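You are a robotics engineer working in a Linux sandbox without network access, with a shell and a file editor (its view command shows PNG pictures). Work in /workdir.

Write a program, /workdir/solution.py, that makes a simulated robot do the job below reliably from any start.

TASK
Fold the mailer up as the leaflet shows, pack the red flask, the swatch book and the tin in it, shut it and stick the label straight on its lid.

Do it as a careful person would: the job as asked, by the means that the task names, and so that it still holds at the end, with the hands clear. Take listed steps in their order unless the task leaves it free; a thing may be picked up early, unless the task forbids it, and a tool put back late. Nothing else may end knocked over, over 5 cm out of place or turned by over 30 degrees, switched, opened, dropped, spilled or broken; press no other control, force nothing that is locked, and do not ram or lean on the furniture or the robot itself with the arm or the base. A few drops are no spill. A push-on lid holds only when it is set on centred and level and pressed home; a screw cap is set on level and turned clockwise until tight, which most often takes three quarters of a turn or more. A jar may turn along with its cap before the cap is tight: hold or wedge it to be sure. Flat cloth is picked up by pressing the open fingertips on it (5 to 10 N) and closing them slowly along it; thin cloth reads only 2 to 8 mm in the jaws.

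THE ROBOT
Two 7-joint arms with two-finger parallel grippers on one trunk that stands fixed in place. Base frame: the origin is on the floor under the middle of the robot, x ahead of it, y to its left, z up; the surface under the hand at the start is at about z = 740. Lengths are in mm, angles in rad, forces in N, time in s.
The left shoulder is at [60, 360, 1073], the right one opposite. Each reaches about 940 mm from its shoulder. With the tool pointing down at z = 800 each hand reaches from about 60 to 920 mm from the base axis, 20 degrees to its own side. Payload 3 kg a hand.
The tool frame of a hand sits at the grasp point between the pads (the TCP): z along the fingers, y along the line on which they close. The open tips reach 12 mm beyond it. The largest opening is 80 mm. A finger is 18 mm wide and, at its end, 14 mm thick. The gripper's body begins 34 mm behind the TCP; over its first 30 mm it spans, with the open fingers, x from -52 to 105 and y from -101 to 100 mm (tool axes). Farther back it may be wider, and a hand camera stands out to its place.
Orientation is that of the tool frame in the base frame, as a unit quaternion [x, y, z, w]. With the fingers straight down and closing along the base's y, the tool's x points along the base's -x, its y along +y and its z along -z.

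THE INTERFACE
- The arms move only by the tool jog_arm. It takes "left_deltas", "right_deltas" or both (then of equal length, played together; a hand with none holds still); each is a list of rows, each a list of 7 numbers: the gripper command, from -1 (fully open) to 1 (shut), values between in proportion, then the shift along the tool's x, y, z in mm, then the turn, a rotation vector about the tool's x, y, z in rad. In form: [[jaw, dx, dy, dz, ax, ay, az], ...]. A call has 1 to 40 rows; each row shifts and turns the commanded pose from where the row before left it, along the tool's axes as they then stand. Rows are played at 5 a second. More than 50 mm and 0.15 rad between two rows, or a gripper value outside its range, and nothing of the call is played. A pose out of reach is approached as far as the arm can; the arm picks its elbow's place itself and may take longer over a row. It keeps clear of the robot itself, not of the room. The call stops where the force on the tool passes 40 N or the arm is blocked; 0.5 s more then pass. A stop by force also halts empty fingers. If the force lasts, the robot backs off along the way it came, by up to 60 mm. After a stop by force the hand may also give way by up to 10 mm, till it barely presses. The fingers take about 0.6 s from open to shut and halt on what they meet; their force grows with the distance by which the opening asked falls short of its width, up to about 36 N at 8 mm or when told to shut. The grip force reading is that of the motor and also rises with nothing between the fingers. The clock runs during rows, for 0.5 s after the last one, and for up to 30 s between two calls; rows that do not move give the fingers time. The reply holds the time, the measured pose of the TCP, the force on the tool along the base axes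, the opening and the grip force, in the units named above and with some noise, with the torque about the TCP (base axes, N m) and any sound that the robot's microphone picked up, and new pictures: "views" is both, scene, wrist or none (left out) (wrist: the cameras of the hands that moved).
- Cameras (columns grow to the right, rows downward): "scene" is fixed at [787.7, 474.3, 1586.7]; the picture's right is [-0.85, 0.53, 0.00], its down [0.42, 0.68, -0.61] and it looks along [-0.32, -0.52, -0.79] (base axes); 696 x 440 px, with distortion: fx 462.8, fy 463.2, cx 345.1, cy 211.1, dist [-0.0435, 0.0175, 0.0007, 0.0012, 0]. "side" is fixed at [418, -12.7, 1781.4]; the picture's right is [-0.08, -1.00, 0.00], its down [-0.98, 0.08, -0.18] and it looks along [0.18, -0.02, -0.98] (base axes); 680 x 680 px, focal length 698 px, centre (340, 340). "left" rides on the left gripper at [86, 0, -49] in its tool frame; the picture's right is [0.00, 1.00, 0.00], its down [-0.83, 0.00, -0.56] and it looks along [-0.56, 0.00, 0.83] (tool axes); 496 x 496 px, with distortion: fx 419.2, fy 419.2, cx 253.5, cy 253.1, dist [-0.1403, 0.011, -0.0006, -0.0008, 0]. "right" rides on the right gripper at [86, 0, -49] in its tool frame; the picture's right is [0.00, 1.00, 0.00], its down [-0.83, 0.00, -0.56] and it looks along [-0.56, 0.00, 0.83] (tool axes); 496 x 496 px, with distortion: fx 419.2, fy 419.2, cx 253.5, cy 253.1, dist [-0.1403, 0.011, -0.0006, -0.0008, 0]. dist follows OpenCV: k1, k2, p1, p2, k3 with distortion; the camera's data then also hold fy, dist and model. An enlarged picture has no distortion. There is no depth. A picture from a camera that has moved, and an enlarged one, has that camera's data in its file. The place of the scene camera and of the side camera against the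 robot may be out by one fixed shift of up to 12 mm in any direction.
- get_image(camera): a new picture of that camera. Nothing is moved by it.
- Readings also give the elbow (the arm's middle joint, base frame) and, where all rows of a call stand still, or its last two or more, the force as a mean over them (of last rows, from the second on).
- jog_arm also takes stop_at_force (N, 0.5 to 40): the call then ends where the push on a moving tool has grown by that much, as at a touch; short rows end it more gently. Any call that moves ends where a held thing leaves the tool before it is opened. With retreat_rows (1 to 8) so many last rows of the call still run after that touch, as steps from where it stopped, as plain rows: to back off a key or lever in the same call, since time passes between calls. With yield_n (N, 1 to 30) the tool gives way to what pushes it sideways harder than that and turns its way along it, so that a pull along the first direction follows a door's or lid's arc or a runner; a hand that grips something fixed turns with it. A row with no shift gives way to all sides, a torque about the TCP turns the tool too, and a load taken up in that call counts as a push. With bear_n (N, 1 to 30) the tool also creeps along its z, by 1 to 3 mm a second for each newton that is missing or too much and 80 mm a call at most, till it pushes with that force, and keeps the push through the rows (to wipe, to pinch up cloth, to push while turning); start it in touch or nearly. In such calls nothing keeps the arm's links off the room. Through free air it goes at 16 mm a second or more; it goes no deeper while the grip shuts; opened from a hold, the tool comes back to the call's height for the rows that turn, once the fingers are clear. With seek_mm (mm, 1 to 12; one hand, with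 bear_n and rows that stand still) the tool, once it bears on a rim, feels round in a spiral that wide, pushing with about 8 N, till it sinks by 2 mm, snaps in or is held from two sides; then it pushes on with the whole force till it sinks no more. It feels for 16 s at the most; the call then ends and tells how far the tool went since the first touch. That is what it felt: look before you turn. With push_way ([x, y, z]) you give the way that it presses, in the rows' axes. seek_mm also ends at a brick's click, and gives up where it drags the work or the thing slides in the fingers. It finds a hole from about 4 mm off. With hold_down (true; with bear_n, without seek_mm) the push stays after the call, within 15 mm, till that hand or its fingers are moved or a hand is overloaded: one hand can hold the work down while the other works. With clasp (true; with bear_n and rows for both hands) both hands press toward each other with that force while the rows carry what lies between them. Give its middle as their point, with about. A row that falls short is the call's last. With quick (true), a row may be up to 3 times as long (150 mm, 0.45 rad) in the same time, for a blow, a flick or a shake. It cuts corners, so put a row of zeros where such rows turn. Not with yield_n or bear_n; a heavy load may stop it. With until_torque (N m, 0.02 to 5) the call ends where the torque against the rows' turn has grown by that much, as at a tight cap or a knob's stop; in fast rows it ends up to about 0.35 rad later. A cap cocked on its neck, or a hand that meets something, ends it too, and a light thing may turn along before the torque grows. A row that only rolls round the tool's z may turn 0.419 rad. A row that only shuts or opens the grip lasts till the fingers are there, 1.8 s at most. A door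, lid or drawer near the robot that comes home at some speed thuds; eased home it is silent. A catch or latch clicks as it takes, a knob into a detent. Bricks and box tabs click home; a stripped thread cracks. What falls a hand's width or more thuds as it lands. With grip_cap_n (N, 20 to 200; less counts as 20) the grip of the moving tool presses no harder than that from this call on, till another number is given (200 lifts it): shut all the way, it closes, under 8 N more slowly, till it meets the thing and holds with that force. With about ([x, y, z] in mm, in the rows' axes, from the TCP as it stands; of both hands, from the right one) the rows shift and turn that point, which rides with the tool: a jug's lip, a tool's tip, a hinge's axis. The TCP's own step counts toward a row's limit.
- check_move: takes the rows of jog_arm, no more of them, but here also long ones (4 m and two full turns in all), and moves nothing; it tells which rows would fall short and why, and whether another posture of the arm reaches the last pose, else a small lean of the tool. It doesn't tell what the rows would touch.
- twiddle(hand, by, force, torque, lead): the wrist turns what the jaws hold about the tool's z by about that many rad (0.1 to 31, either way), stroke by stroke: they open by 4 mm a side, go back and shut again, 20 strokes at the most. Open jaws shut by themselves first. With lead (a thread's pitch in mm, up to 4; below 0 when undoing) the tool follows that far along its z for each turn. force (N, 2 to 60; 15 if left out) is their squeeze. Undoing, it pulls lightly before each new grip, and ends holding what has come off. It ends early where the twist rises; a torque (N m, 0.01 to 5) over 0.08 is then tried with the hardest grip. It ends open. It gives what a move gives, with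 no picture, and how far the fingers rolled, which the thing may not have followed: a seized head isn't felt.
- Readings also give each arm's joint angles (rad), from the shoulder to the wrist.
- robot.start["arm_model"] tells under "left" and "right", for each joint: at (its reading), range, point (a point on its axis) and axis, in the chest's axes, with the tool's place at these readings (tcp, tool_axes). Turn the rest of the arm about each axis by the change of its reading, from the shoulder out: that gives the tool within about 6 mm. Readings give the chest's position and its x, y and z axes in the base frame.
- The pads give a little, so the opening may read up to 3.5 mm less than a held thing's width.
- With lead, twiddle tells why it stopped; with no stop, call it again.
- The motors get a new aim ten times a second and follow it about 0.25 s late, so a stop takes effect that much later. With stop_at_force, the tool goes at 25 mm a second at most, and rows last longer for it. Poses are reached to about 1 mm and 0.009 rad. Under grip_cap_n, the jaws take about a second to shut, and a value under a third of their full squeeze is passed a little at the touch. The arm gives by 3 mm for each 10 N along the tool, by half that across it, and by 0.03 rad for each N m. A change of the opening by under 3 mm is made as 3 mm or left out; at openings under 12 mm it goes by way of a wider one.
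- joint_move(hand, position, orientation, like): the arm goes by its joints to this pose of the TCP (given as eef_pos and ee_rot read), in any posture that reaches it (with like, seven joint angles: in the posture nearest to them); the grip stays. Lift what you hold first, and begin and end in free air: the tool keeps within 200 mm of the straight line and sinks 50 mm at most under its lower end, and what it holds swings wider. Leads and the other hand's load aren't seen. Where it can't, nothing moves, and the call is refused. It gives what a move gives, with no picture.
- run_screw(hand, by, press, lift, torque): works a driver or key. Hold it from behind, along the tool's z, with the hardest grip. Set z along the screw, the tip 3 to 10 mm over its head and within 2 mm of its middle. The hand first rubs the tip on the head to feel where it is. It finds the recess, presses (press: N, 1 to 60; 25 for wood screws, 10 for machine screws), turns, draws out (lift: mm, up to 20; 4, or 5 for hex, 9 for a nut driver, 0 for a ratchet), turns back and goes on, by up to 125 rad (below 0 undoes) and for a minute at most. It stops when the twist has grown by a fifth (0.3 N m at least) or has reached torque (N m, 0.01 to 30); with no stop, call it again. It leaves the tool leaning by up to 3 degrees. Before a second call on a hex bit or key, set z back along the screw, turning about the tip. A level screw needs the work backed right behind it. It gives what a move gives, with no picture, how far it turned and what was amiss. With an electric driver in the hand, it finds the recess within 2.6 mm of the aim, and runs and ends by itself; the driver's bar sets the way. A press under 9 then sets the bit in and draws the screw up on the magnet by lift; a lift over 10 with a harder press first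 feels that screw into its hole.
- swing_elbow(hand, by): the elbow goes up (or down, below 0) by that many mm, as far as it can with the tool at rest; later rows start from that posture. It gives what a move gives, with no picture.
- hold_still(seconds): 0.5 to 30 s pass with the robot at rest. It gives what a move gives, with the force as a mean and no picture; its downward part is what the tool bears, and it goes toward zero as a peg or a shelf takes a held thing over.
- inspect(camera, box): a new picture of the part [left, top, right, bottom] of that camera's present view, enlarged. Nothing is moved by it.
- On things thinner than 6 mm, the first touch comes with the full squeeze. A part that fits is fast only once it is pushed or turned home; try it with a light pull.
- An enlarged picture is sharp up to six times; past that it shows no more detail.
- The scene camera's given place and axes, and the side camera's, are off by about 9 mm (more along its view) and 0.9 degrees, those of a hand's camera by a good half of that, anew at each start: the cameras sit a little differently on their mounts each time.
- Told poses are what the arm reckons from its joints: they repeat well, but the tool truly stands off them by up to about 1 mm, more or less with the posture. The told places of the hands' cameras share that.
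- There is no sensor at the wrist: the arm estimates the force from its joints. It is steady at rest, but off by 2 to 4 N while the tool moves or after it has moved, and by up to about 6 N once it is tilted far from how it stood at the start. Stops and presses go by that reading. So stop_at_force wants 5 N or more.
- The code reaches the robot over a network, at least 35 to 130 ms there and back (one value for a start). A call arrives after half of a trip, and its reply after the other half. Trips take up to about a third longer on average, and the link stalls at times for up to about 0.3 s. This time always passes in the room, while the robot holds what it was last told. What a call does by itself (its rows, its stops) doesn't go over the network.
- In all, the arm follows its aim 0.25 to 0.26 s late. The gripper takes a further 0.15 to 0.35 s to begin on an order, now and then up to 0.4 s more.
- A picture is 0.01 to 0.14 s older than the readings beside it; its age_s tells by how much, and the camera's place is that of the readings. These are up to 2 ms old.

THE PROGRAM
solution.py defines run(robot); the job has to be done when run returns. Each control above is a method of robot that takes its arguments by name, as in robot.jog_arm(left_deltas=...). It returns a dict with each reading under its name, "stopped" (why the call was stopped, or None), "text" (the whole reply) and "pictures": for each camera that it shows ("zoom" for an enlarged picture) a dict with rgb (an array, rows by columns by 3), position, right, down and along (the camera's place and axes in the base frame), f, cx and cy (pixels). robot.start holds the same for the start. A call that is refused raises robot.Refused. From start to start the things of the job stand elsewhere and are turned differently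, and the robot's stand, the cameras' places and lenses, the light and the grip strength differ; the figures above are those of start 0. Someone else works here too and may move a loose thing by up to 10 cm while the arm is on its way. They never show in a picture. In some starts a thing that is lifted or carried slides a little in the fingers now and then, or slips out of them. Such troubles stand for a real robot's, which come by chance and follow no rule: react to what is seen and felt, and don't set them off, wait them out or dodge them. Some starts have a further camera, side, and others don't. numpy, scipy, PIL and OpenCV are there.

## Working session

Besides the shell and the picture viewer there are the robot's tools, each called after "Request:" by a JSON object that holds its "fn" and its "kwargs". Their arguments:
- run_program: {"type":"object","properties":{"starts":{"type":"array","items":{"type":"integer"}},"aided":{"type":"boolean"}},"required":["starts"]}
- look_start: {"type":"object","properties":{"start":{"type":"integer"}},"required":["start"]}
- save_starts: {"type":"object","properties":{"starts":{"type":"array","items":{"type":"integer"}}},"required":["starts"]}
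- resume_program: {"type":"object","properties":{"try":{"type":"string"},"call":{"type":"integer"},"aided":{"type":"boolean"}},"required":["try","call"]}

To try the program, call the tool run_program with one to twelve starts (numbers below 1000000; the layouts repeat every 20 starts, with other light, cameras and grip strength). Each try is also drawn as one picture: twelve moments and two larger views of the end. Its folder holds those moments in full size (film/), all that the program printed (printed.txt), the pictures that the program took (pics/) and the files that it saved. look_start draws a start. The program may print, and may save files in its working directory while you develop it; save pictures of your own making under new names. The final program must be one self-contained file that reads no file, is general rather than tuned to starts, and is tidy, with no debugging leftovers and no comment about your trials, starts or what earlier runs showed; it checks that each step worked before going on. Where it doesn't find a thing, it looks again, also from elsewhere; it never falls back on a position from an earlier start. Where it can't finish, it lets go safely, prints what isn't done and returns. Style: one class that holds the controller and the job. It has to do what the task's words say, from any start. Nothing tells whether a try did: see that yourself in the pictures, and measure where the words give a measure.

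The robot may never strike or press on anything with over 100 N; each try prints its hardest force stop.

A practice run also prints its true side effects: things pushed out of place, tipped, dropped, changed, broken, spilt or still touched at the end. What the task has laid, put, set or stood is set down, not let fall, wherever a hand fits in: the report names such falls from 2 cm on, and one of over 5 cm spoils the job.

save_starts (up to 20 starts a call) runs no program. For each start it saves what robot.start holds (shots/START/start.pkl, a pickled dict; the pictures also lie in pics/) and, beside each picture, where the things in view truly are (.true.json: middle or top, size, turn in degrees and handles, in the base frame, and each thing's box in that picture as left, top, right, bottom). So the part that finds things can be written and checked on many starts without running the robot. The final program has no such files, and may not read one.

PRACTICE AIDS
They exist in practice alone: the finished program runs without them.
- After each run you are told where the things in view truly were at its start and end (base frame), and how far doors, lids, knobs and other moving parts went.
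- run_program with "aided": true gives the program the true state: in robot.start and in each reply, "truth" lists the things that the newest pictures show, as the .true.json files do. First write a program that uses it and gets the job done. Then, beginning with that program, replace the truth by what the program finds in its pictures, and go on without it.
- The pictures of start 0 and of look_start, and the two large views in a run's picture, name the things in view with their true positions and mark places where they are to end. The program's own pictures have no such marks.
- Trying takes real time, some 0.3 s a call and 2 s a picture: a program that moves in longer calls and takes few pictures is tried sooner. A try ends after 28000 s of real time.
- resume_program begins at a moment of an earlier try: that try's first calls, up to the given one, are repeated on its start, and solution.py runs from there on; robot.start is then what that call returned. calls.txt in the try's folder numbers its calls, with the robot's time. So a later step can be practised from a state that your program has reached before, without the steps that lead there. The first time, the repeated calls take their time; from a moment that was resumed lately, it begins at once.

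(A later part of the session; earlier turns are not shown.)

```bash
cd /workdir; cat src/80_fold.py
```

```text
    # ------------------------------------------------------------------ front and back wall

    def plan_front(self):
        """The lifting hand, the X where both hands work, the lifter's rotation, and both paths."""
        frame, options = on_table(*self.place), []
        for lean, tilt, lifter, x, side in itertools.product((0, 12, -12), (2, 7), HANDS, (28, -28), (1, -1)):
            rotation = turn("x", -tilt) @ upright(toward(side), lean)
            hold = [floor_press(x, 46, z, 90, 30) for z in (70, 17)]
            lift = [front_finger(x, rotation, y, z) for y, z in ((-140, 70), (-118, 0), (-89, 42), (-26, 27))]
            if tilt > 5 or apply(frame @ lift[1], grid((-9, 9), (-54, 54), (TIP,)))[:, 0].min() > ROBOT_FRONT:
                crowding = sum(self.crowding(hand_discs(frame @ tool, 80)) for tool in (hold[1], lift[1]))
                options.append((2 * abs(lean) + 6 * tilt + crowding / 5, [(OTHER[lifter], hold, [lift], frame)],
                                (lifter, x, rotation, hold, lift)))
        return self.choose(options, "the front wall is out of reach")

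    def find_edge(self, hand, touch, way):
        """Feels for the table, and then for an edge of the card along Y in that way.

        touch is the pose that is expected to meet both; returns the shift that makes it do so.
        """
        outside = pose((0, -8 * way, 0)) @ touch
        self.work(hand, raised(outside, 8), mm=12)
        height = 5.1 - self.feel(hand, raised(outside, 4), (0, 0, -1), range(9))
        if height < -0.7:                                # the card reaches over the table's edge
            height = 0.5
        self.work(hand, raised(outside, height + 0.5), wait=1)
        along = self.feel(hand, pose((0, -4 * way, height)) @ touch, (0, way, 0), range(12)) - 4
        if np.isinf(along):
            raise RuntimeError("the edge of the card isn't felt")
        return pose((0, way * along, height))

    def fold_front(self):
        """One hand holds the floor down; the other lifts the front wall by its edge and overbends it."""
        def at(y, z):
            return shift @ front_finger(x, rotation, y, z)

        def arc(angle, radius):
            return at(-56.5 - radius * cos(angle), radius * sin(angle))

        def hold(z):
            return floor_press(x, 46, z, 90, 30)

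        scan = {"front": range(0, 100, 10)}
        self.look(*HANDS, scan=scan)
        self.make_room(shifted(discs(FRONT_ZONE), self.place))
        self.park(*HANDS)
        lifter, x, rotation, holding, lifting = self.plan_front()
        holder, shift = OTHER[lifter], pose((0, 0, 0.5))
        self.approach(holder, holding, 80, [lifting])
        self.work(holder, hold(30), mm=20)
        self.approach(lifter, lifting, 80)
        self.work(holder, hold(23), mm=15)
        self.work(holder, hold(10.3), mm=2, wait=1)
        if self.angles["front"] < 12:
            shift = self.find_edge(lifter, front_finger(x, rotation, -111.5, 0), 1)
            self.work(lifter, [arc(a, 53.5 + a / 100) for a in np.arange(0, 53, 2.5)], wait=5)
            self.work(lifter, [arc(a, 54) for a in range(48, 24, -4)] + [arc(20, 57), arc(16, 62)], wait=1)
        self.work(lifter, [at(-117, 8), at(-108, 8)], mm=15)
        self.work(lifter, [arc(a, np.interp(a, (12, 45, 90), (51, 46, 41))) for a in range(15, 141, 5)], wait=2)
        self.dwell(8)
        self.work(lifter, [arc(a, 41) for a in range(130, 79, -10)] + [at(-100, 42), at(-140, 70)])
        self.work(holder, hold(22), mm=3)
        self.work(holder, hold(70), mm=20)
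        self.park(lifter)
        self.angles["front"] = 80
        self.look(holder, lifter, scan=scan)
        if self.angles["front"] < 60:
            raise RuntimeError("the front wall isn't up")

    def take_hold(self, hand, side, path, then):
        """Grips the front wall near its end on that side, in a posture that suits the paths to come."""
        top = -56.5 - 28 * cos(self.angles["front"])
        self.approach(hand, [wall_grip(side, top, 130, 88), *path], 50, then)
        self.work(hand, wall_grip(side, top, 36), mm=15)
        self.work(hand, [(wall_grip(side, -57.7, 36), 20)], mm=3)
        if not 1.5 < self.grip(hand, 0) < 5:
            raise RuntimeError("the front wall isn't in the fingers")
        self.holder, self.angles["front"] = hand, 88

    def let_go(self, scan):
        """Lets go of the mailer and looks at it, where it was held or there was trouble."""
        if self.holder:
            self.grip(self.holder, 40)
            self.move(self.holder, raised(self.aim[self.holder], 50), mm=15)
        if self.holder or self.troubled:
            self.holder = None
            self.look(self.last_hand, OTHER[self.last_hand], scan=scan)

    def is_at(self, place):
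        return np.linalg.norm((place - self.place)[:2]) + 2 * abs(wrap(place[2] - self.place[2])) < 5

    def take_along(self, way, holds, after=(), then=()):
        """Carries the mailer along a list of places, and keeps hold of it.

        holds lists the hands and the sides that may be gripped.  At the last place, that hand will take
        the path after, and the other hand the paths then.
        """
        def carried(side, places):
            return [on_table(*place) @ wall_grip(side, -57.7, 39) for place in [self.place, *places]]

        self.park(*HANDS)
        here, there, options = on_table(*self.place), on_table(*way[-1]), []
        then = [posed(np.linalg.inv(here) @ there, later) for later in then]
        for rank, (hand, side) in enumerate(holds):
            path = posed(np.linalg.inv(here), carried(side, way[1::3]) + posed(there, list(after)))
            options.append((10 * rank, [(hand, path, then, here)], (hand, side, path)))
        hand, side, path = self.choose(options, "the mailer can't be carried there")
        self.take_hold(hand, side, path, then)
        if not self.is_at(way[-1]):
            self.move(hand, carried(side, way), mm=15, rad=0.08, loaded=True)
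            self.place = np.r_[way[-1, :2], wrap(way[-1, 2])]
            self.work(hand, wall_grip(side, -57.7, 36), mm=2, wait=1)

    def clear_way(self, goal, zone):
        """A way for the mailer to a goal, after room was made along it and in a zone there."""
        for _ in range(3):
            start, way = self.place, self.way_to(goal)
            self.make_room(np.vstack([*shifted(self.card_discs(3), way), shifted(zone, goal)[0]]))
            if self.is_at(start):
                return way
        raise RuntimeError("there is no way for the mailer")

    def set_at(self, goal, zone, scan):
        """Leaves the mailer standing free at a goal, with room in a zone."""
        way = self.clear_way(goal, zone)
        if not self.is_at(goal):
            self.take_along(way, sorted(itertools.product(HANDS, (-1, 1)), key=lambda hold: (
                hold[1] * SIDE[hold[0]] * sin(way[len(way) // 2, 2]))))
            self.let_go(scan)
        self.park(*HANDS)

    def fold_back(self):
        """Lifts the lid by its edge, raises the back wall under it in two goes and overbends it."""
        scan = {"back": range(0, 100, 10), "lid": range(-20, 50, 10), "front": range(50, 100, 10)}
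        self.let_go(scan)
        self.park(*HANDS)
        lifter, goal = self.plan_back()
        holder, side = OTHER[lifter], SIDE[lifter]
        self.set_at(goal, discs(BACK_ZONE), scan)
        holding, lifting = back_paths(side)
        self.approach(holder, holding, 80, [lifting])
        self.work(holder, [back_hold(-15, 50), back_hold(-15, 30)], mm=12)
        self.approach(lifter, lifting, 0)
        self.work(holder, back_hold(-36, 23), mm=12)
        self.work(holder, back_hold(-36, 9.5), mm=2, wait=1)
        if self.angles["back"] + self.angles["lid"] < 10:
            shift = self.find_edge(lifter, tuck_edge(side, 0, 0, 0, 0), -1)
            keys = ramp([(0, 0, 0, 1.3), (4, 4, 1.4, 1.3), (7, 8, 3, 1.8), (7, 38, 5, 1.3), (3, 16, 2, 1.3)], (6, 3, 8, 4))
            path = [shift @ tuck_edge(side, *key) for key in keys]
            self.work(lifter, path[:17], wait=2)
            self.work(lifter, path[17:] + [raised(tuck_edge(side, 0, 0, 0, -12), 43)])
        if self.angles["back"] < 25:
            self.work(lifter, [behind_lid(290, 36, 20), lid_swing(6, 222), lid_swing(6, 214),
                               *map(lid_swing, (8, 10, 13, 16, 20, 25, *range(30, 103, 6)))], wait=2)
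            self.work(lifter, [lid_swing(a, 198) for a in range(96, 40, -8)] + [behind_lid(240, 110, 20)])
        self.work(lifter, behind_lid(240, 30))
        self.work(lifter, [behind_lid(y, z) for y, z in ((190, 12), (136, 10), (115, 27), (88, 41), (68, 46))], mm=15)
        self.work(lifter, [back_push(a) for a in np.linspace(85, 155, 18)], wait=2)
        self.dwell(12)
        self.work(lifter, [back_push(a) for a in range(140, 79, -10)] + [behind_lid(150, 46), behind_lid(220, 60)], wait=2)
        self.work(holder, back_hold(-36, 30), mm=4)
        self.work(holder, [back_hold(-15, 32), back_hold(-20, 70), back_hold(-60, 120)])
        self.angles.update(back=84, lid=-12, front=70)
        self.park(holder)
        self.look(lifter, holder, scan=scan)
        if self.angles["back"] < 72:
            raise RuntimeError("the back wall isn't up")

    # ------------------------------------------------------------------ ears and sides

    def hold_for(self, hand, zone, after, then):
        """Has the other hand hold the mailer where this one has room in a zone and reaches the paths then."""
        spots, holder = discs(zone, SIDE[hand]), OTHER[hand]
        self.park(*HANDS)
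        way = self.clear_way(self.place_for(spots, (0, [(holder, after, then)])), spots)
        self.take_along(way, [(holder, SIDE[holder])], after, then)

    def fold_ear(self, hand, end):
        side, name = SIDE[hand], "back" if end > 0 else "front"

        def push(angle, **options):
            return ear_push(side, end, self.angles[name], angle, **options)[0]

        start = ear_start(side, end, self.angles[name])
        self.work(hand, [raised(start, 50), start], mm=30)
        self.work(hand, [push(0, gap=6)] + [push(a) for a in np.linspace(0, 140, 21)], mm=10, wait=2)
        self.dwell(8)
        self.work(hand, [push(a) for a in np.linspace(140, 65, 7)] + [push(65, gap=12), raised(push(65, gap=12), 50)])
        self.angles[f"{hand} {name} ear"] = 82

    def fold_ears(self, hand):
        """Folds in both ears on a hand's side of the mailer, which the other hand holds."""
        ears = {f"{hand} front ear": -1, f"{hand} back ear": 1}
        for _ in range(3):
            self.look(hand, scan={ear: range(0, 91, 15) for ear in ears})
            open_ears = [end for ear, end in ears.items() if self.angles[ear] < 55]
            if not open_ears:
                return
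            self.go(hand, [step for end in open_ears for step in ear_path(SIDE[hand], end)], 80)
            for end in open_ears:
                self.fold_ear(hand, end)
        raise RuntimeError(f"the {hand} ears aren't in")

    def fold_left_ears(self):
        self.let_go({"left front ear": range(0, 91, 15), "left back ear": range(0, 91, 15)})
        self.hold_for("left", EAR_ZONE, tipping_path(-1)[:1], [ear_path(-1, -1) + ear_path(-1, 1)])
        self.fold_ears("left")

    def roll_over(self, hand):
        """Tips the box onto the side flap of this hand, which breaks that flap's first crease."""
        holder, side = OTHER[hand], SIDE[hand]
        held = np.linalg.inv(on_table(*self.place)) @ self.aim[holder]
        self.park(hand)
        self.work(holder, [tipped(side, a) @ held for a in np.linspace(0, 62, 16)[1:]], wait=15, loaded=True)
        self.angles[hand + " wall"] = 24
        self.work(holder, [tipped(side, a) @ held for a in (*np.linspace(62, 4, 15), 2, 1, 0)], wait=2, loaded=True)

    def raise_side(self, hand):
        """Raises the outer wall, and bends the lining over the ears."""
        side, wall = SIDE[hand], np.clip(self.angles[hand + " wall"], 18, 55)
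        self.go(hand, side_path(side))
        self.work(hand, flap_edge(side, wall - 2, -14, 15), mm=25)
        keys = ramp([(wall - 2, -14, 15), (wall, 2, 18), (wall + 15, 3, 22), (70, 3, 22)], (4, 5, 7))
        self.work(hand, [flap_edge(side, *key) for key in keys], wait=1)
        keys = ramp([(70, 3, 3, 35, 0), (90, 8, 6, 35, 20), (90, 25, 8, 35, 56), (90, 58, 8, 38, 56)], (5, 6, 6))
        self.work(hand, [flap_face(side, *key) for key in keys[:11]], mm=8, wait=2)
        self.work(hand, [flap_face(side, *key) for key in keys[11:]], mm=8, wait=2)
        self.work(hand, flap_pinch(side, 102, 46, 56, 22), mm=3, rad=0.06, wait=1)

    def catch_side(self, hand):
        """Gathers a side that was rolled before and has sprung open."""
        side = SIDE[hand]
        x = 105 + 30 * cos(self.angles[hand + " wall"]) / sin(max(self.angles[hand + " wall"], 25))
        self.go(hand, [flap_pinch(side, x + 20, 120, 80, 22), *side_path(side)[3:]])
        self.work(hand, flap_pinch(side, x + 10, 34, 80, 22), mm=12)
        self.work(hand, flap_pinch(side, 98, 38, 80, 22), mm=4, wait=1)

    def roll_in(self, hand):
        """Rolls the lining down inside, between the closing jaws."""
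        for key in ((98, 36, 48, 20), (96, 34, 42, 8), (96.5, 31, 34, -4), (97, 27, 28, -8),
                    (96.5, 24, 22, -5), (95.5, 22, 16, -1), (94.5, 21, 11, 3)):
            self.work(hand, flap_pinch(SIDE[hand], *key), mm=3, rad=0.06, wait=1)

    def latch(self, hand):
        """Keeps the tabs over their slots with a loose grip, and presses the side with the palm until they click."""
        side, opening = SIDE[hand], 9.4
        for _ in range(6):
            self.work(hand, astride(side, 31), 14, mm=3, wait=2)
            self.work(hand, astride(side, 31), opening, wait=5)
            tight, height = self.state[hand + "_finger_force"] > 22, 24
            opening += 0.3 if tight else -0.15
            for _ in range(0 if tight else 6):
                if not self.clicked:
                    self.work(hand, astride(side, height), mm=1.5, wait=5)
                    height -= (32 - np.linalg.norm(self.state[hand + "_contact_force"])) / 3
                    height = max(height, self.measured(hand)[2, 3] - TABLE - 16)
            self.work(hand, astride(side, 31), mm=3)
            if self.clicked:
                break
        self.grip(hand, 34)

    def fold_side(self, hand):
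        """Folds in the ears on a hand's side, and rolls the side over them."""
        side, (wall, top, lining) = SIDE[hand], (f"{hand} {part}" for part in ("wall", "top", "lining"))
        scan = {wall: range(0, 91, 10), top: range(0, 91, 15), lining: range(0, 121, 15)} if self.troubled else {}
        self.let_go(scan)
        self.hold_for(hand, SIDE_ZONE, tipping_path(side), [ear_path(side, -1) + ear_path(side, 1), side_path(side)])
        if self.angles[wall] < 15:
            self.fold_ears(hand)
            self.roll_over(hand)
        self.look(hand, scan=scan or {wall: range(10, 50, 10)})
        self.clicked = False
        if self.angles[top] + self.angles[lining] < 50:
            self.raise_side(hand)
        else:
            self.catch_side(hand)
        self.angles.update({wall: 50, top: 40, lining: 70})
        self.roll_in(hand)
        self.latch(hand)
        self.work(hand, astride(side, 110), mm=25)
        if not self.clicked:
            raise RuntimeError(f"the {hand} side didn't latch")
        self.angles.update({wall: 90, top: 82, lining: 97, "back": 88, hand + " front ear": 90, hand + " back ear": 90})
```

```bash
cd /workdir; cat src/85_close.py src/90_job.py; cat dev/dbg.py dev/exp.py dev/bundle
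```

```text
    # ------------------------------------------------------------------ wings, tuck and lid

    def place_box(self):
        """Sets the box where the hands reach its lid for all that is left to do."""
        self.let_go({})
        self.park(*HANDS)
        rest, push = shutting_paths()
        works = [("right", tuck_path(1), [wing_path(-1)]), ("left", tuck_path(-1), [wing_path(1)]),
                 ("left", rest, [push])]
        ways = [(cost, [self.laying(slant), *works]) for cost, slant in self.peelings()[:2]]
        self.set_at(self.place_for(discs(CLOSING_ZONE), *ways), discs(CLOSING_ZONE), {})

    def hold_tuck(self, hand):
        self.approach(hand, tuck_path(SIDE[hand]), 70, [wing_path(-SIDE[hand])])
        self.work(hand, tuck_grip(SIDE[hand]), mm=20)
        if not 1.5 < self.grip(hand, 0) < 5:
            raise RuntimeError("the tuck isn't in the fingers")

    def bend_wing(self, hand):
        """Sweeps a wing round and pinches it against the lid."""
        side = SIDE[hand]
        self.go(hand, wing_path(side), then=[tuck_path(1)] * (hand == "left"))
        self.work(hand, [wing_push(side, 0, gap=15, radius=70), wing_push(side, 0, gap=15)])
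        self.work(hand, [wing_push(side, a) for a in np.linspace(0, 130, 21)], mm=10, wait=1)
        self.work(hand, [wing_push(side, *key) for key in np.linspace((130, 40), (161, 14.4), 8)], wait=3)
        self.dwell(8)

    def release_wing(self, hand):
        side = SIDE[hand]
        self.work(hand, [wing_push(side, 161, 28)] + [wing_push(side, a) for a in np.linspace(140, 80, 7)]
                  + [wing_push(side, 80, gap=50), wing_push(side, 0, gap=15, radius=140, tilt=45, height=150)])
        self.angles[hand + " wing"] = 92

    def fold_right_wing(self):
        scan = {"right wing": range(0, 121, 15)}
        self.let_go(scan)
        if self.angles["right wing"] < 75:
            self.park("right")
            self.hold_tuck("left")
            self.bend_wing("right")
            self.release_wing("right")
            self.grip("left", 50)
            self.work("left", tuck_grip(-1, above=55))
            self.look("left", "right", scan=scan)
        if self.angles["right wing"] < 75:
            raise RuntimeError("the right wing isn't folded")

    def fold_left_wing_and_tuck(self):
        """The left hand folds its wing and, pinching it, holds the lid for the right to fold the tuck."""
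        scan = {"left wing": range(0, 121, 15), "tuck": range(0, 100, 10)}
        self.let_go(scan)
        self.park("left")
        self.hold_tuck("right")
        self.bend_wing("left")
        self.work("right", [tuck_grip(1, a) for a in np.linspace(0, 72, 16)], wait=10)
        self.work("right", [tuck_grip(1, a) for a in np.linspace(72, 34, 6)], wait=1)
        self.grip("right", 60)
        self.work("right", [tuck_grip(1, 34, 50), raised(tuck_push(34, 12)[0], 45), tuck_push(34, 12)])
        self.work("right", [tuck_push(a) for a in np.linspace(34, 122, 16)], mm=10, wait=2)
        self.dwell(8)
        self.work("right", [tuck_push(a) for a in np.linspace(122, 60, 7)] + [raised(tuck_push(60, 10)[0], 50)])
        self.angles["tuck"] = 70
        self.release_wing("left")
        self.look("left", "right", scan=scan)
        if self.angles["left wing"] < 75 or self.angles["tuck"] < 55:
            raise RuntimeError("the left wing or the tuck isn't folded")

    def shut(self):
        """The left hand holds the box down; the right steers the tuck in and presses the lid home."""
        scan, (resting, pushing) = {"lid": range(-20, 101, 10)}, shutting_paths()
        self.look(*HANDS, scan=scan)
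        self.park("right")
        self.approach("left", resting, 60, [pushing])
        self.work("left", box_rest(91, 68))
        lid = self.angles["lid"]
        self.go("right", [raised(lid_push(lid, 99, 80, 12)[0], 70), *pushing[1:]], 80)
        self.work("left", box_rest(91, 52), mm=1.5, wait=2)
        self.work("right", lid_push(lid, 99, 80, 12))
        self.work("right", [lid_push(a, np.interp(a, (0, 48), (99, 95)), 80) for a in np.linspace(lid, 48, 16)]
                  + [lid_push(48, 95, 56)], mm=12, wait=3)
        keys = [(50, 66), (56, 90), (60, 109), (64, 114), (71, 109)]
        for pair, count in zip(zip(keys, keys[1:]), (5, 5, 3, 5)):
            self.work("right", [lid_straddle(*key, 56) for key in ramp(pair, [count])], mm=5, wait=1)
        keys = ramp([(71, 52), (78, 62), (86, 62), (91.5, 62)], (5, 4, 5))
        self.work("right", [lid_push(*key, 56) for key in keys], mm=5, wait=2)
        self.dwell(5)
        self.move("right", raised(self.aim["right"], 60), mm=20)
        self.work("left", [box_rest(91, 70), box_rest(150, 100)], mm=15)
        self.angles.update(lid=90, tuck=90)
        self.look("left", "right", scan=scan)
        if self.angles["lid"] < 84:
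            raise RuntimeError("the lid isn't shut")

    # ------------------------------------------------------------------ the label

    def feeder_frame(self):
        """The frame of the label's free end."""
        return on_table(*self.things["label"]) @ pose((0, -38, 75))

    def peelings(self):
        """Pairs of a cost and a slant at which the label can be taken, the best first."""
        frame, options = self.feeder_frame(), []
        for slant in (50, 35, 58, 65, -50, -35, -58, -65):
            path = peeling_path(slant)
            depth = self.overlaps(hand_discs(frame @ path[2][0], 30))["fixed"]
            options.append((self.plan(label_hands(slant)[0], path, (), frame)[0] + 2 * abs(abs(slant) - 50)
                            + 60 * (slant < 0) + 3 * max(depth + 10, 0) ** 2, slant))
        return sorted(options)

    @staticmethod
    def laying(slant):
        """The work of laying the label."""
        lay, press = label_paths(slant)
        return label_hands(slant)[0], lay, [press]

    def peel_label(self):
        """Takes the label by the end that overhangs the feeder."""
        def at(y, z, opening=30):
            return label_grip(self.slant, y, z, 40, opening)

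        def on_feeder():
            likeness, seen = self.spot("label", self.snap(hand), place, (20, 20))
            return likeness > LIKE - 0.15 and np.linalg.norm((seen - place)[:2]) < 7

        target = (*self.things["label"][:2], TABLE + 75)
        for hand in HANDS[::-1]:
            self.park(OTHER[hand])
            views = self.outlooks(hand, target, 10, 280, (0, 50, -50, 100))
            matches = (self.spot("label", view, self.things["label"], (110, 110)) for view in views)
            place = next((place for likeness, place in matches if likeness > LIKE - 0.05), None)
            if place is not None:
                break
        else:
            if self.has_label:
                return
            self.locate(["label"])
            raise RuntimeError("the label isn't where it was")
        self.things["label"], self.has_label = place, False
        self.park(*HANDS)
        self.slant = self.choose([(cost, [(*self.laying(slant), on_table(*self.place))], slant)
                                  for cost, slant in self.peelings()], "the label is out of reach")
        hand, path, frame = label_hands(self.slant)[0], peeling_path(self.slant), self.feeder_frame()
        self.travel(hand, path, frame=frame)
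        if not on_feeder():
            raise RuntimeError("the label was moved")
        self.move(hand, path[1:3], frame=frame, mm=25)
        self.move(hand, at(0, -3), frame=frame, mm=8, wait=1)
        self.move(hand, [at(0.5, 4), at(2, 9), at(4, 13)], frame=frame, mm=2, wait=1)
        self.move(hand, [at(4, 13, w) for w in np.linspace(30, 0, 11)], frame=frame, wait=5)
        self.move(hand, [at(9, 28, 0), at(20, 45, 0), at(25, 90, 0)], frame=frame, mm=3, wait=1)
        self.has_label = True
        self.move(hand, path[0][0], frame=frame, mm=12, rad=0.08)
        if on_feeder():
            raise RuntimeError("the label didn't come off the feeder")

    def lay_label(self):
        """Lays the label on the lid, where the other hand holds it as the first lets go."""
        def at(*key):
            return label_lay(self.slant, *key)

        def press(*point):
            return label_press(self.slant, *point)

        if not self.has_label:
            return
        (hand, presser), (laying, pressing) = label_hands(self.slant), label_paths(self.slant)
        self.look(presser)
        self.park(presser)
        self.go(hand, laying, then=[pressing])
        self.work(hand, at(21, 62, 40), mm=20)
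        keys = ((21, 52, 40), (16, 45, 42), (12, 38, 46), (10.5, 31, 52), (11, 25, 58), (12.5, 22, 60))
        self.work(hand, [at(*key) for key in keys], mm=2, wait=3)
        self.go(presser, pressing, 0)
        self.work(presser, [press(32, 20, 75), press(8, 20, 63)], mm=20)
        self.work(presser, press(8, 20, 55), mm=1.5, wait=3)
        self.has_label = False
        self.work(hand, [at(12.5, 22, 60, w) for w in np.linspace(0, 16, 5)], wait=3)
        for y in (-2, -12):
            self.work(hand, at(y, 20, 60, 16), mm=2, wait=1)
        self.work(hand, [at(-40, 40, 60, 16), at(-90, 130, 60, 16)], mm=35)

    def press_label(self):
        """Presses the rest of the label down, and looks whether it lies straight on the lid."""
        def press(*point):
            return on_table(*self.place) @ label_press(self.slant, *point)

        hand = label_hands(self.slant)[1]
        if self.distance(hand, press(8, 20, 55)) > 20:
            self.look(*HANDS)
            self.park(OTHER[hand])
            self.go(hand, label_paths(self.slant)[1], 0)
        for y in (-3, -26):
            self.move(hand, [raised(self.aim[hand], 12), press(0, y, 66)], mm=13)
            self.move(hand, press(0, y, 55), mm=1.9, wait=1)
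        self.move(hand, [press(0, -26, 70), press(82, 0, 190)])
        likeness, place = self.spot("label", self.snap(hand), self.place, (45, 45), -18)
        if likeness < LIKE - 0.2 or abs(wrap(2 * (place[2] - self.place[2]))) > 20:
            raise RuntimeError("the label isn't straight on the lid")

    # ------------------------------------------------------------------ the job

    def attempt(self, step, *arguments):
        """Runs a step; where it goes wrong, clears the hands and has it start over from what it sees."""
        troubled, self.troubled = self.troubled, False
        for tries_left in reversed(range(self.tries)):
            try:
                step(*arguments)
                break
            except (RuntimeError, self.robot.Refused) as trouble:
                self.report(trouble)
                self.withdraw()
                self.troubled = True
                if not tries_left:
                    raise
        self.troubled = troubled

    @staticmethod
    def report(trouble):
        print("Trouble:", trouble)

    def steps(self):
        return [("finding the things", self.survey), ("the front wall", self.fold_front),
                ("the back wall", self.fold_back), ("the left ears", self.fold_left_ears),
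                ("the right side", self.fold_side, "right"), ("the left side", self.fold_side, "left"),
                ("placing the box", self.place_box), ("the right wing", self.fold_right_wing),
                ("the left wing and the tuck", self.fold_left_wing_and_tuck),
                *(("packing the " + name, self.pack, name) for name in ITEMS),
                ("shutting the lid", self.shut), ("taking the label", self.peel_label),
                ("laying the label", self.lay_label), ("pressing the label", self.press_label)]

    def run(self):
        steps = self.steps()
        for index, (_, *step) in enumerate(steps):
            try:
                self.attempt(*step)
            except (RuntimeError, self.robot.Refused):
                self.withdraw()
                print("Not done:", ", ".join(name for name, *_ in steps[index:]))
                return
        print("The mailer is folded, packed, shut and labelled.")


def run(robot):
    MailerJob(robot).run()
import sys,os,time,pickle,traceback; sys.path.insert(0,'/workdir/dev')
from core import *
np.set_printoptions(precision=1,suppress=True,linewidth=220)
LOG=open('log.txt','a')
def log(*a): print(*a,file=LOG,flush=True)
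SHORT={'mailer front wall':'front','mailer back wall':'back','mailer lid':'lid','mailer tuck flap':'tuck'}
for h in HANDS:
    for a,b in(('lid wing','wing'),('front ear','front ear'),('back ear','back ear'),('outer wall','wall'),('wall top','top'),('inner wall','lining')): SHORT[f'mailer {h} {a}']=f'{h} {b}'
ab=lambda n:''.join(w[:2] if w in('wing','wall') else w[0] for w in n.split()) if ' ' in n else n[:2]
class Dbg(MailerJob):
    n=0; checks=0; tries=2; verbose=False; first=0; last=99
    def __init__(s,robot):
        super().__init__(robot); s.truth=robot.start.get('truth',[]); s.known={t['name']:t for t in s.truth}; s.kept=[]; s.trace=open('trace.txt','a')
    def call(s,control,**k):
        r=super().call(control,**k); s.n+=1
        for l in r.get('text','').split('\n'):
            if any(w in l for w in('heard','out of reach')): log(f'  ~[{s.n}]',l[:220])
        if r.get('stopped'): log(f'  !![{s.n}]',r['stopped'][:200])
        if r.get('truth'): s.truth=r['truth']; s.known.update({t['name']:t for t in s.truth})
        f=[x for x in traceback.extract_stack() if x.filename.endswith('core.py') and x.name not in('call','move','move_both','work','grip','dwell','snap','travel','attempt','run','go','g','carry')]
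        J={h:s.posture(h) for h in HANDS}
        print(s.line(f'{f[-1].name}:{f[-1].lineno}' if f else '',HANDS),control[:3],'gap',round(s.arm_gap('left',J['left'],J['right'])[0,0]),file=s.trace,flush=True)
        with open('calls.pkl','ab') as o: pickle.dump(dict(n=s.n,control=control,args=k,fn=f[-1].name if f else '',joints={h:J[h][0] for h in J},tools={h:s.measured(h) for h in HANDS},place=s.place.copy(),angles=dict(s.angles),mount=s.mount,tint=s.tint,opening={h:s.state[h+'_opening'] for h in HANDS},true=s.true_angles(),known={n:t for n,t in s.known.items() if n in LOOKS or n=='mailer'},pictures=r.get('pictures')),o)
        return r
    def travel(s,hand,path,opening=None,then=(),frame=np.eye(4)):
        super().travel(hand,path,opening,then,frame)
        d=apart(s.aim[hand],s.measured(hand)); print('   travel',hand,'strain %.0f'%s.strain,'off %.1f %.3f'%d,s.posture(hand)[0],file=s.trace,flush=True)
        if s.strain>120: log(f'  strain[{s.n}] {hand} {s.strain:.0f}',traceback.extract_stack()[-3].name)
    def plan(s,hand,path,then=(),frame=np.eye(4)):
        r=super().plan(hand,path,then,frame)
        if traceback.extract_stack()[-2].line.startswith('postures, first'): s.strain=r[0]
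        return r
    def true_angles(s): return {SHORT[t['name']]:t['now'] for t in s.known.values() if t['name'] in SHORT and 'now' in t}
    def line(s,tag,hands):
        L=s.state; F=on_table(*s.place); m=s.known.get('mailer')
        e=np.r_[(vec(*m['centre'][:2])-s.place[:2])@F[:2,:2],wrap(m['yaw']-s.place[2])] if m else ''
        return ' '.join(map(str,(f"[{s.n}] t={L['t']:.0f} {tag}",*[f"{h[0]}:{(np.linalg.inv(F)@s.measured(h))[:3,3].round().astype(int)} F{(np.array(L[h+'_contact_force'])@F[:3,:3]).round().astype(int)} o{L[h+'_opening']:.0f}" for h in hands if s.measured(h)[2,3]<990],'|',' '.join(f'{ab(k)}={v:.0f}' for k,v in s.true_angles().items() if abs(v)>=2),'err',e)))
    def rep(s,tag,hands=HANDS): log(s.line(tag,hands))
    def fit(s,views,slack,reaches=(12,8,5,3,3),calibrate=False):
        q=super().fit(views,slack,reaches,calibrate); s.q=q; s.views=views
        return q
    def save(s,name,views):
        ims=[]
        for v in views:
            im=np.clip(v['rgb']*170,0,255).astype('uint8'); im[v['hidden']>0]//=2
            for q,e in zip(*s.match_edges(v,s.camera(v),s.place,s.angles,3)[2:]): cv2.circle(im,tuple(q.round().astype(int).tolist()),1,(0,255,0) if abs(e)<1.5 else (255,0,0),-1)
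            ims.append(im[::-1,::-1,::-1])
        cv2.imwrite(f'v{s.n:03d}_{name}.jpg',np.hstack(ims))
    def look(s,*hands,scan=None):
        s.q=-1
        try: super().look(*hands,scan=scan)
        finally:
            T=s.true_angles(); s.rep(f"look q={s.q:.2f} "+' '.join(f'{ab(k)}{s.angles[k]-v:+.0f}' for k,v in T.items() if abs(s.angles[k]-v)>=4),[]); s.save('look',s.views)
    def spot(s,name,view,around,half,lift=0):
        l,p=super().spot(name,view,around,half,lift); t=s.known.get(name)
        if half[0]<200 or l<.7 and (view['hand']=='right')==(name=='label'): log(f'  spot[{s.n}]',name,round(float(l),2),p,t and (p-vec(*t['centre'][:2],t['yaw']))[:2])
        return l,p
    def report(s,trouble):
        s.rep('TROUBLE '+str(trouble)[:80])
        try: cv2.imwrite(f'v{s.n:03d}_trouble.jpg',s.call('get_image',camera='scene')['pictures']['scene']['rgb'][:,:,::-1])
        except Exception as e: log(e)
    def plan_front(s):
        r=super().plan_front(); log('  front',r[:2],r[2][:,0],r[2][:,2]); return r
    def take_along(s,way,*a):
        p=s.place; super().take_along(way,*a); log('  bring',p.round(),'->',way[-1].round(),s.holder)
    def back_off(s,name): log('  BACKOFF',name); super().back_off(name)
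    def latch(s,hand):
        n=s.n; super().latch(hand); log('  latch calls',s.n-n,s.clicked)
    def snap(s,hand):
        v=super().snap(hand)
        if traceback.extract_stack()[-2].name in('on_feeder','press_label','lies_in_box') or s.angles['lid']>80 and s.n>400: cv2.imwrite(f'v{s.n:03d}_snap.jpg',np.clip(v['rgb']*170,0,255).astype('uint8')[::-1,::-1,::-1])
        return v
    def find_edge(s,*a):
        g=super().find_edge(*a); log('  edge',g[1:3,3]); return g
    def plan_back(s):
        t=time.time(); r=super().plan_back(); log('  back',r,round(time.time()-t)); return r
    def put_aside(s,name,spots):
        a=s.things[name]; super().put_aside(name,spots); log('  aside',name,a,s.things[name])
    def steps(s):
        def wrap_(i,n,f,*a):
            def g():
                if not s.troubled: pickle.dump((s.n,{k:getattr(s,k) for k in KEEP}),open(f'state{i}.pkl','wb'))
                log(f'== {i} {n} (call {s.n}, t={s.state["t"]:.0f}, {time.strftime("%H:%M")})'); f(*a)
            return g
        return [(st[0],wrap_(i,*st)) for i,st in enumerate(super().steps())][s.first:s.last+1]
KEEP=('mount','place','angles','tint','things','edge','room','jaws','last_hand','holder','aim','slant','has_label')
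def go(robot,first=0,last=99,state=None,cls=None):
    b=(cls or Dbg)(robot); b.first,b.last=first,last
    if state:
        b.n,d=pickle.load(open(state,'rb')); b.__dict__.update(d)
    try: b.run()
    except Exception: log(traceback.format_exc())
    b.rep('END'); log({n:(t['centre'],t['yaw'],t['tilt']) for n,t in b.known.items() if n in LOOKS})
"helpers for resumed experiments"
from dbg import *
def load(run,n):
    with open(f'/workdir/runs/{run}/calls.pkl','rb') as f:
        while True:
            c=pickle.load(f)
            if c['n']==n: return c
def revive(robot,run,n,state,cls=Dbg):
    b=cls(robot); _,d=pickle.load(open(f'/workdir/runs/{run}/state{state}.pkl','rb')); b.__dict__.update(d)
    c=load(run,n); b.place,b.angles,b.n=c['place'],c['angles'],n
    for h in HANDS: b.jaws[h]=0 if b.state[h+'_opening']<5 else b.state[h+'_opening']
    b.aim={h:b.measured(h) for h in HANDS}
    return b
def pop():
    q=open('/workdir/tmp/queue.txt').read().split(); open('/workdir/tmp/queue.txt','w').write(' '.join(q[1:] or q)); return q[0]
def fine(b,tag,names,hands=('right',)):
    T=b.true_angles(); F=on_table(*b.place)
    print(tag,*[f'{ab(n)}={T.get(n)}' for n in names],*[f"{(np.linalg.inv(F)@b.measured(h))[:3,3].round(1)} F{(np.array(b.state[h+'_contact_force'])@F[:3,:3]).round().astype(int)} o{b.state[h+'_opening']:.1f}" for h in hands],'CLICK'*b.clicked)
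#!/bin/bash
# solution.py = core + logging subclass, in one file
cd /workdir; N=$(wc -l < dev/core.py)
{ cat dev/core.py; sed -e "s#^import sys,os,time,pickle,traceback;.*#import sys,os,time,pickle,traceback#" -e '/^from core import/d' -e "s/x.filename.endswith('core.py')/x.filename==Dbg.call.__code__.co_filename and x.lineno<=$N/" dev/dbg.py; echo "def run(robot): go(robot)"; } > solution.py; python -c "import ast;ast.parse(open('solution.py').read())"
```

```bash
cd /workdir; ls runs | tail -5; ls runs/107* | head -40; cat runs/107*/21/log.txt 2>/dev/null | head -60; cat dev/T
```

```text
107_start31
107_start32
107_start33
107_start34
107_start36
runs/107_start21:
calls.pkl
calls.txt
film
film.png
log.txt
pics
printed.txt
solution.py
state0.pkl
state1.pkl
state2.pkl
trace.txt
v019_look.jpg
v064_look.jpg
v095_look.jpg
v129_trouble.jpg
v141_look.jpg
v158_look.jpg
v171_trouble.jpg

runs/107_start23:
calls.pkl
calls.txt
film
film.png
log.txt
pics
printed.txt
solution.py
state0.pkl
state1.pkl
state10.pkl
state11.pkl
state12.pkl
state13.pkl
state2.pkl
state3.pkl
state4.pkl
state5.pkl
#!/bin/bash
# T run start from to [keep-regex]
python - "$@" <<'PY'
import sys,re
run,st,a,b=sys.argv[1:5]; keep=sys.argv[5].split(',') if len(sys.argv)>5 else []
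on=False
for l in open(f'/workdir/runs/{run}_start{st}/trace.txt'):
    if l[0]=='[': on=int(a)<=int(l[1:l.index(']')])<=int(b)
    if on:
        l=re.sub(r' (\w+)=(-?\d+)',lambda m:m[0] if m[1] in keep else '',l.strip())
        if 'err' not in keep: l=re.sub(r'err \[.*?\]','',l)
        print(re.sub(r'\[ ','[',re.sub(r'\s+',' ',l)).replace(' jog gap',' g').replace(' |',''))
PY
```

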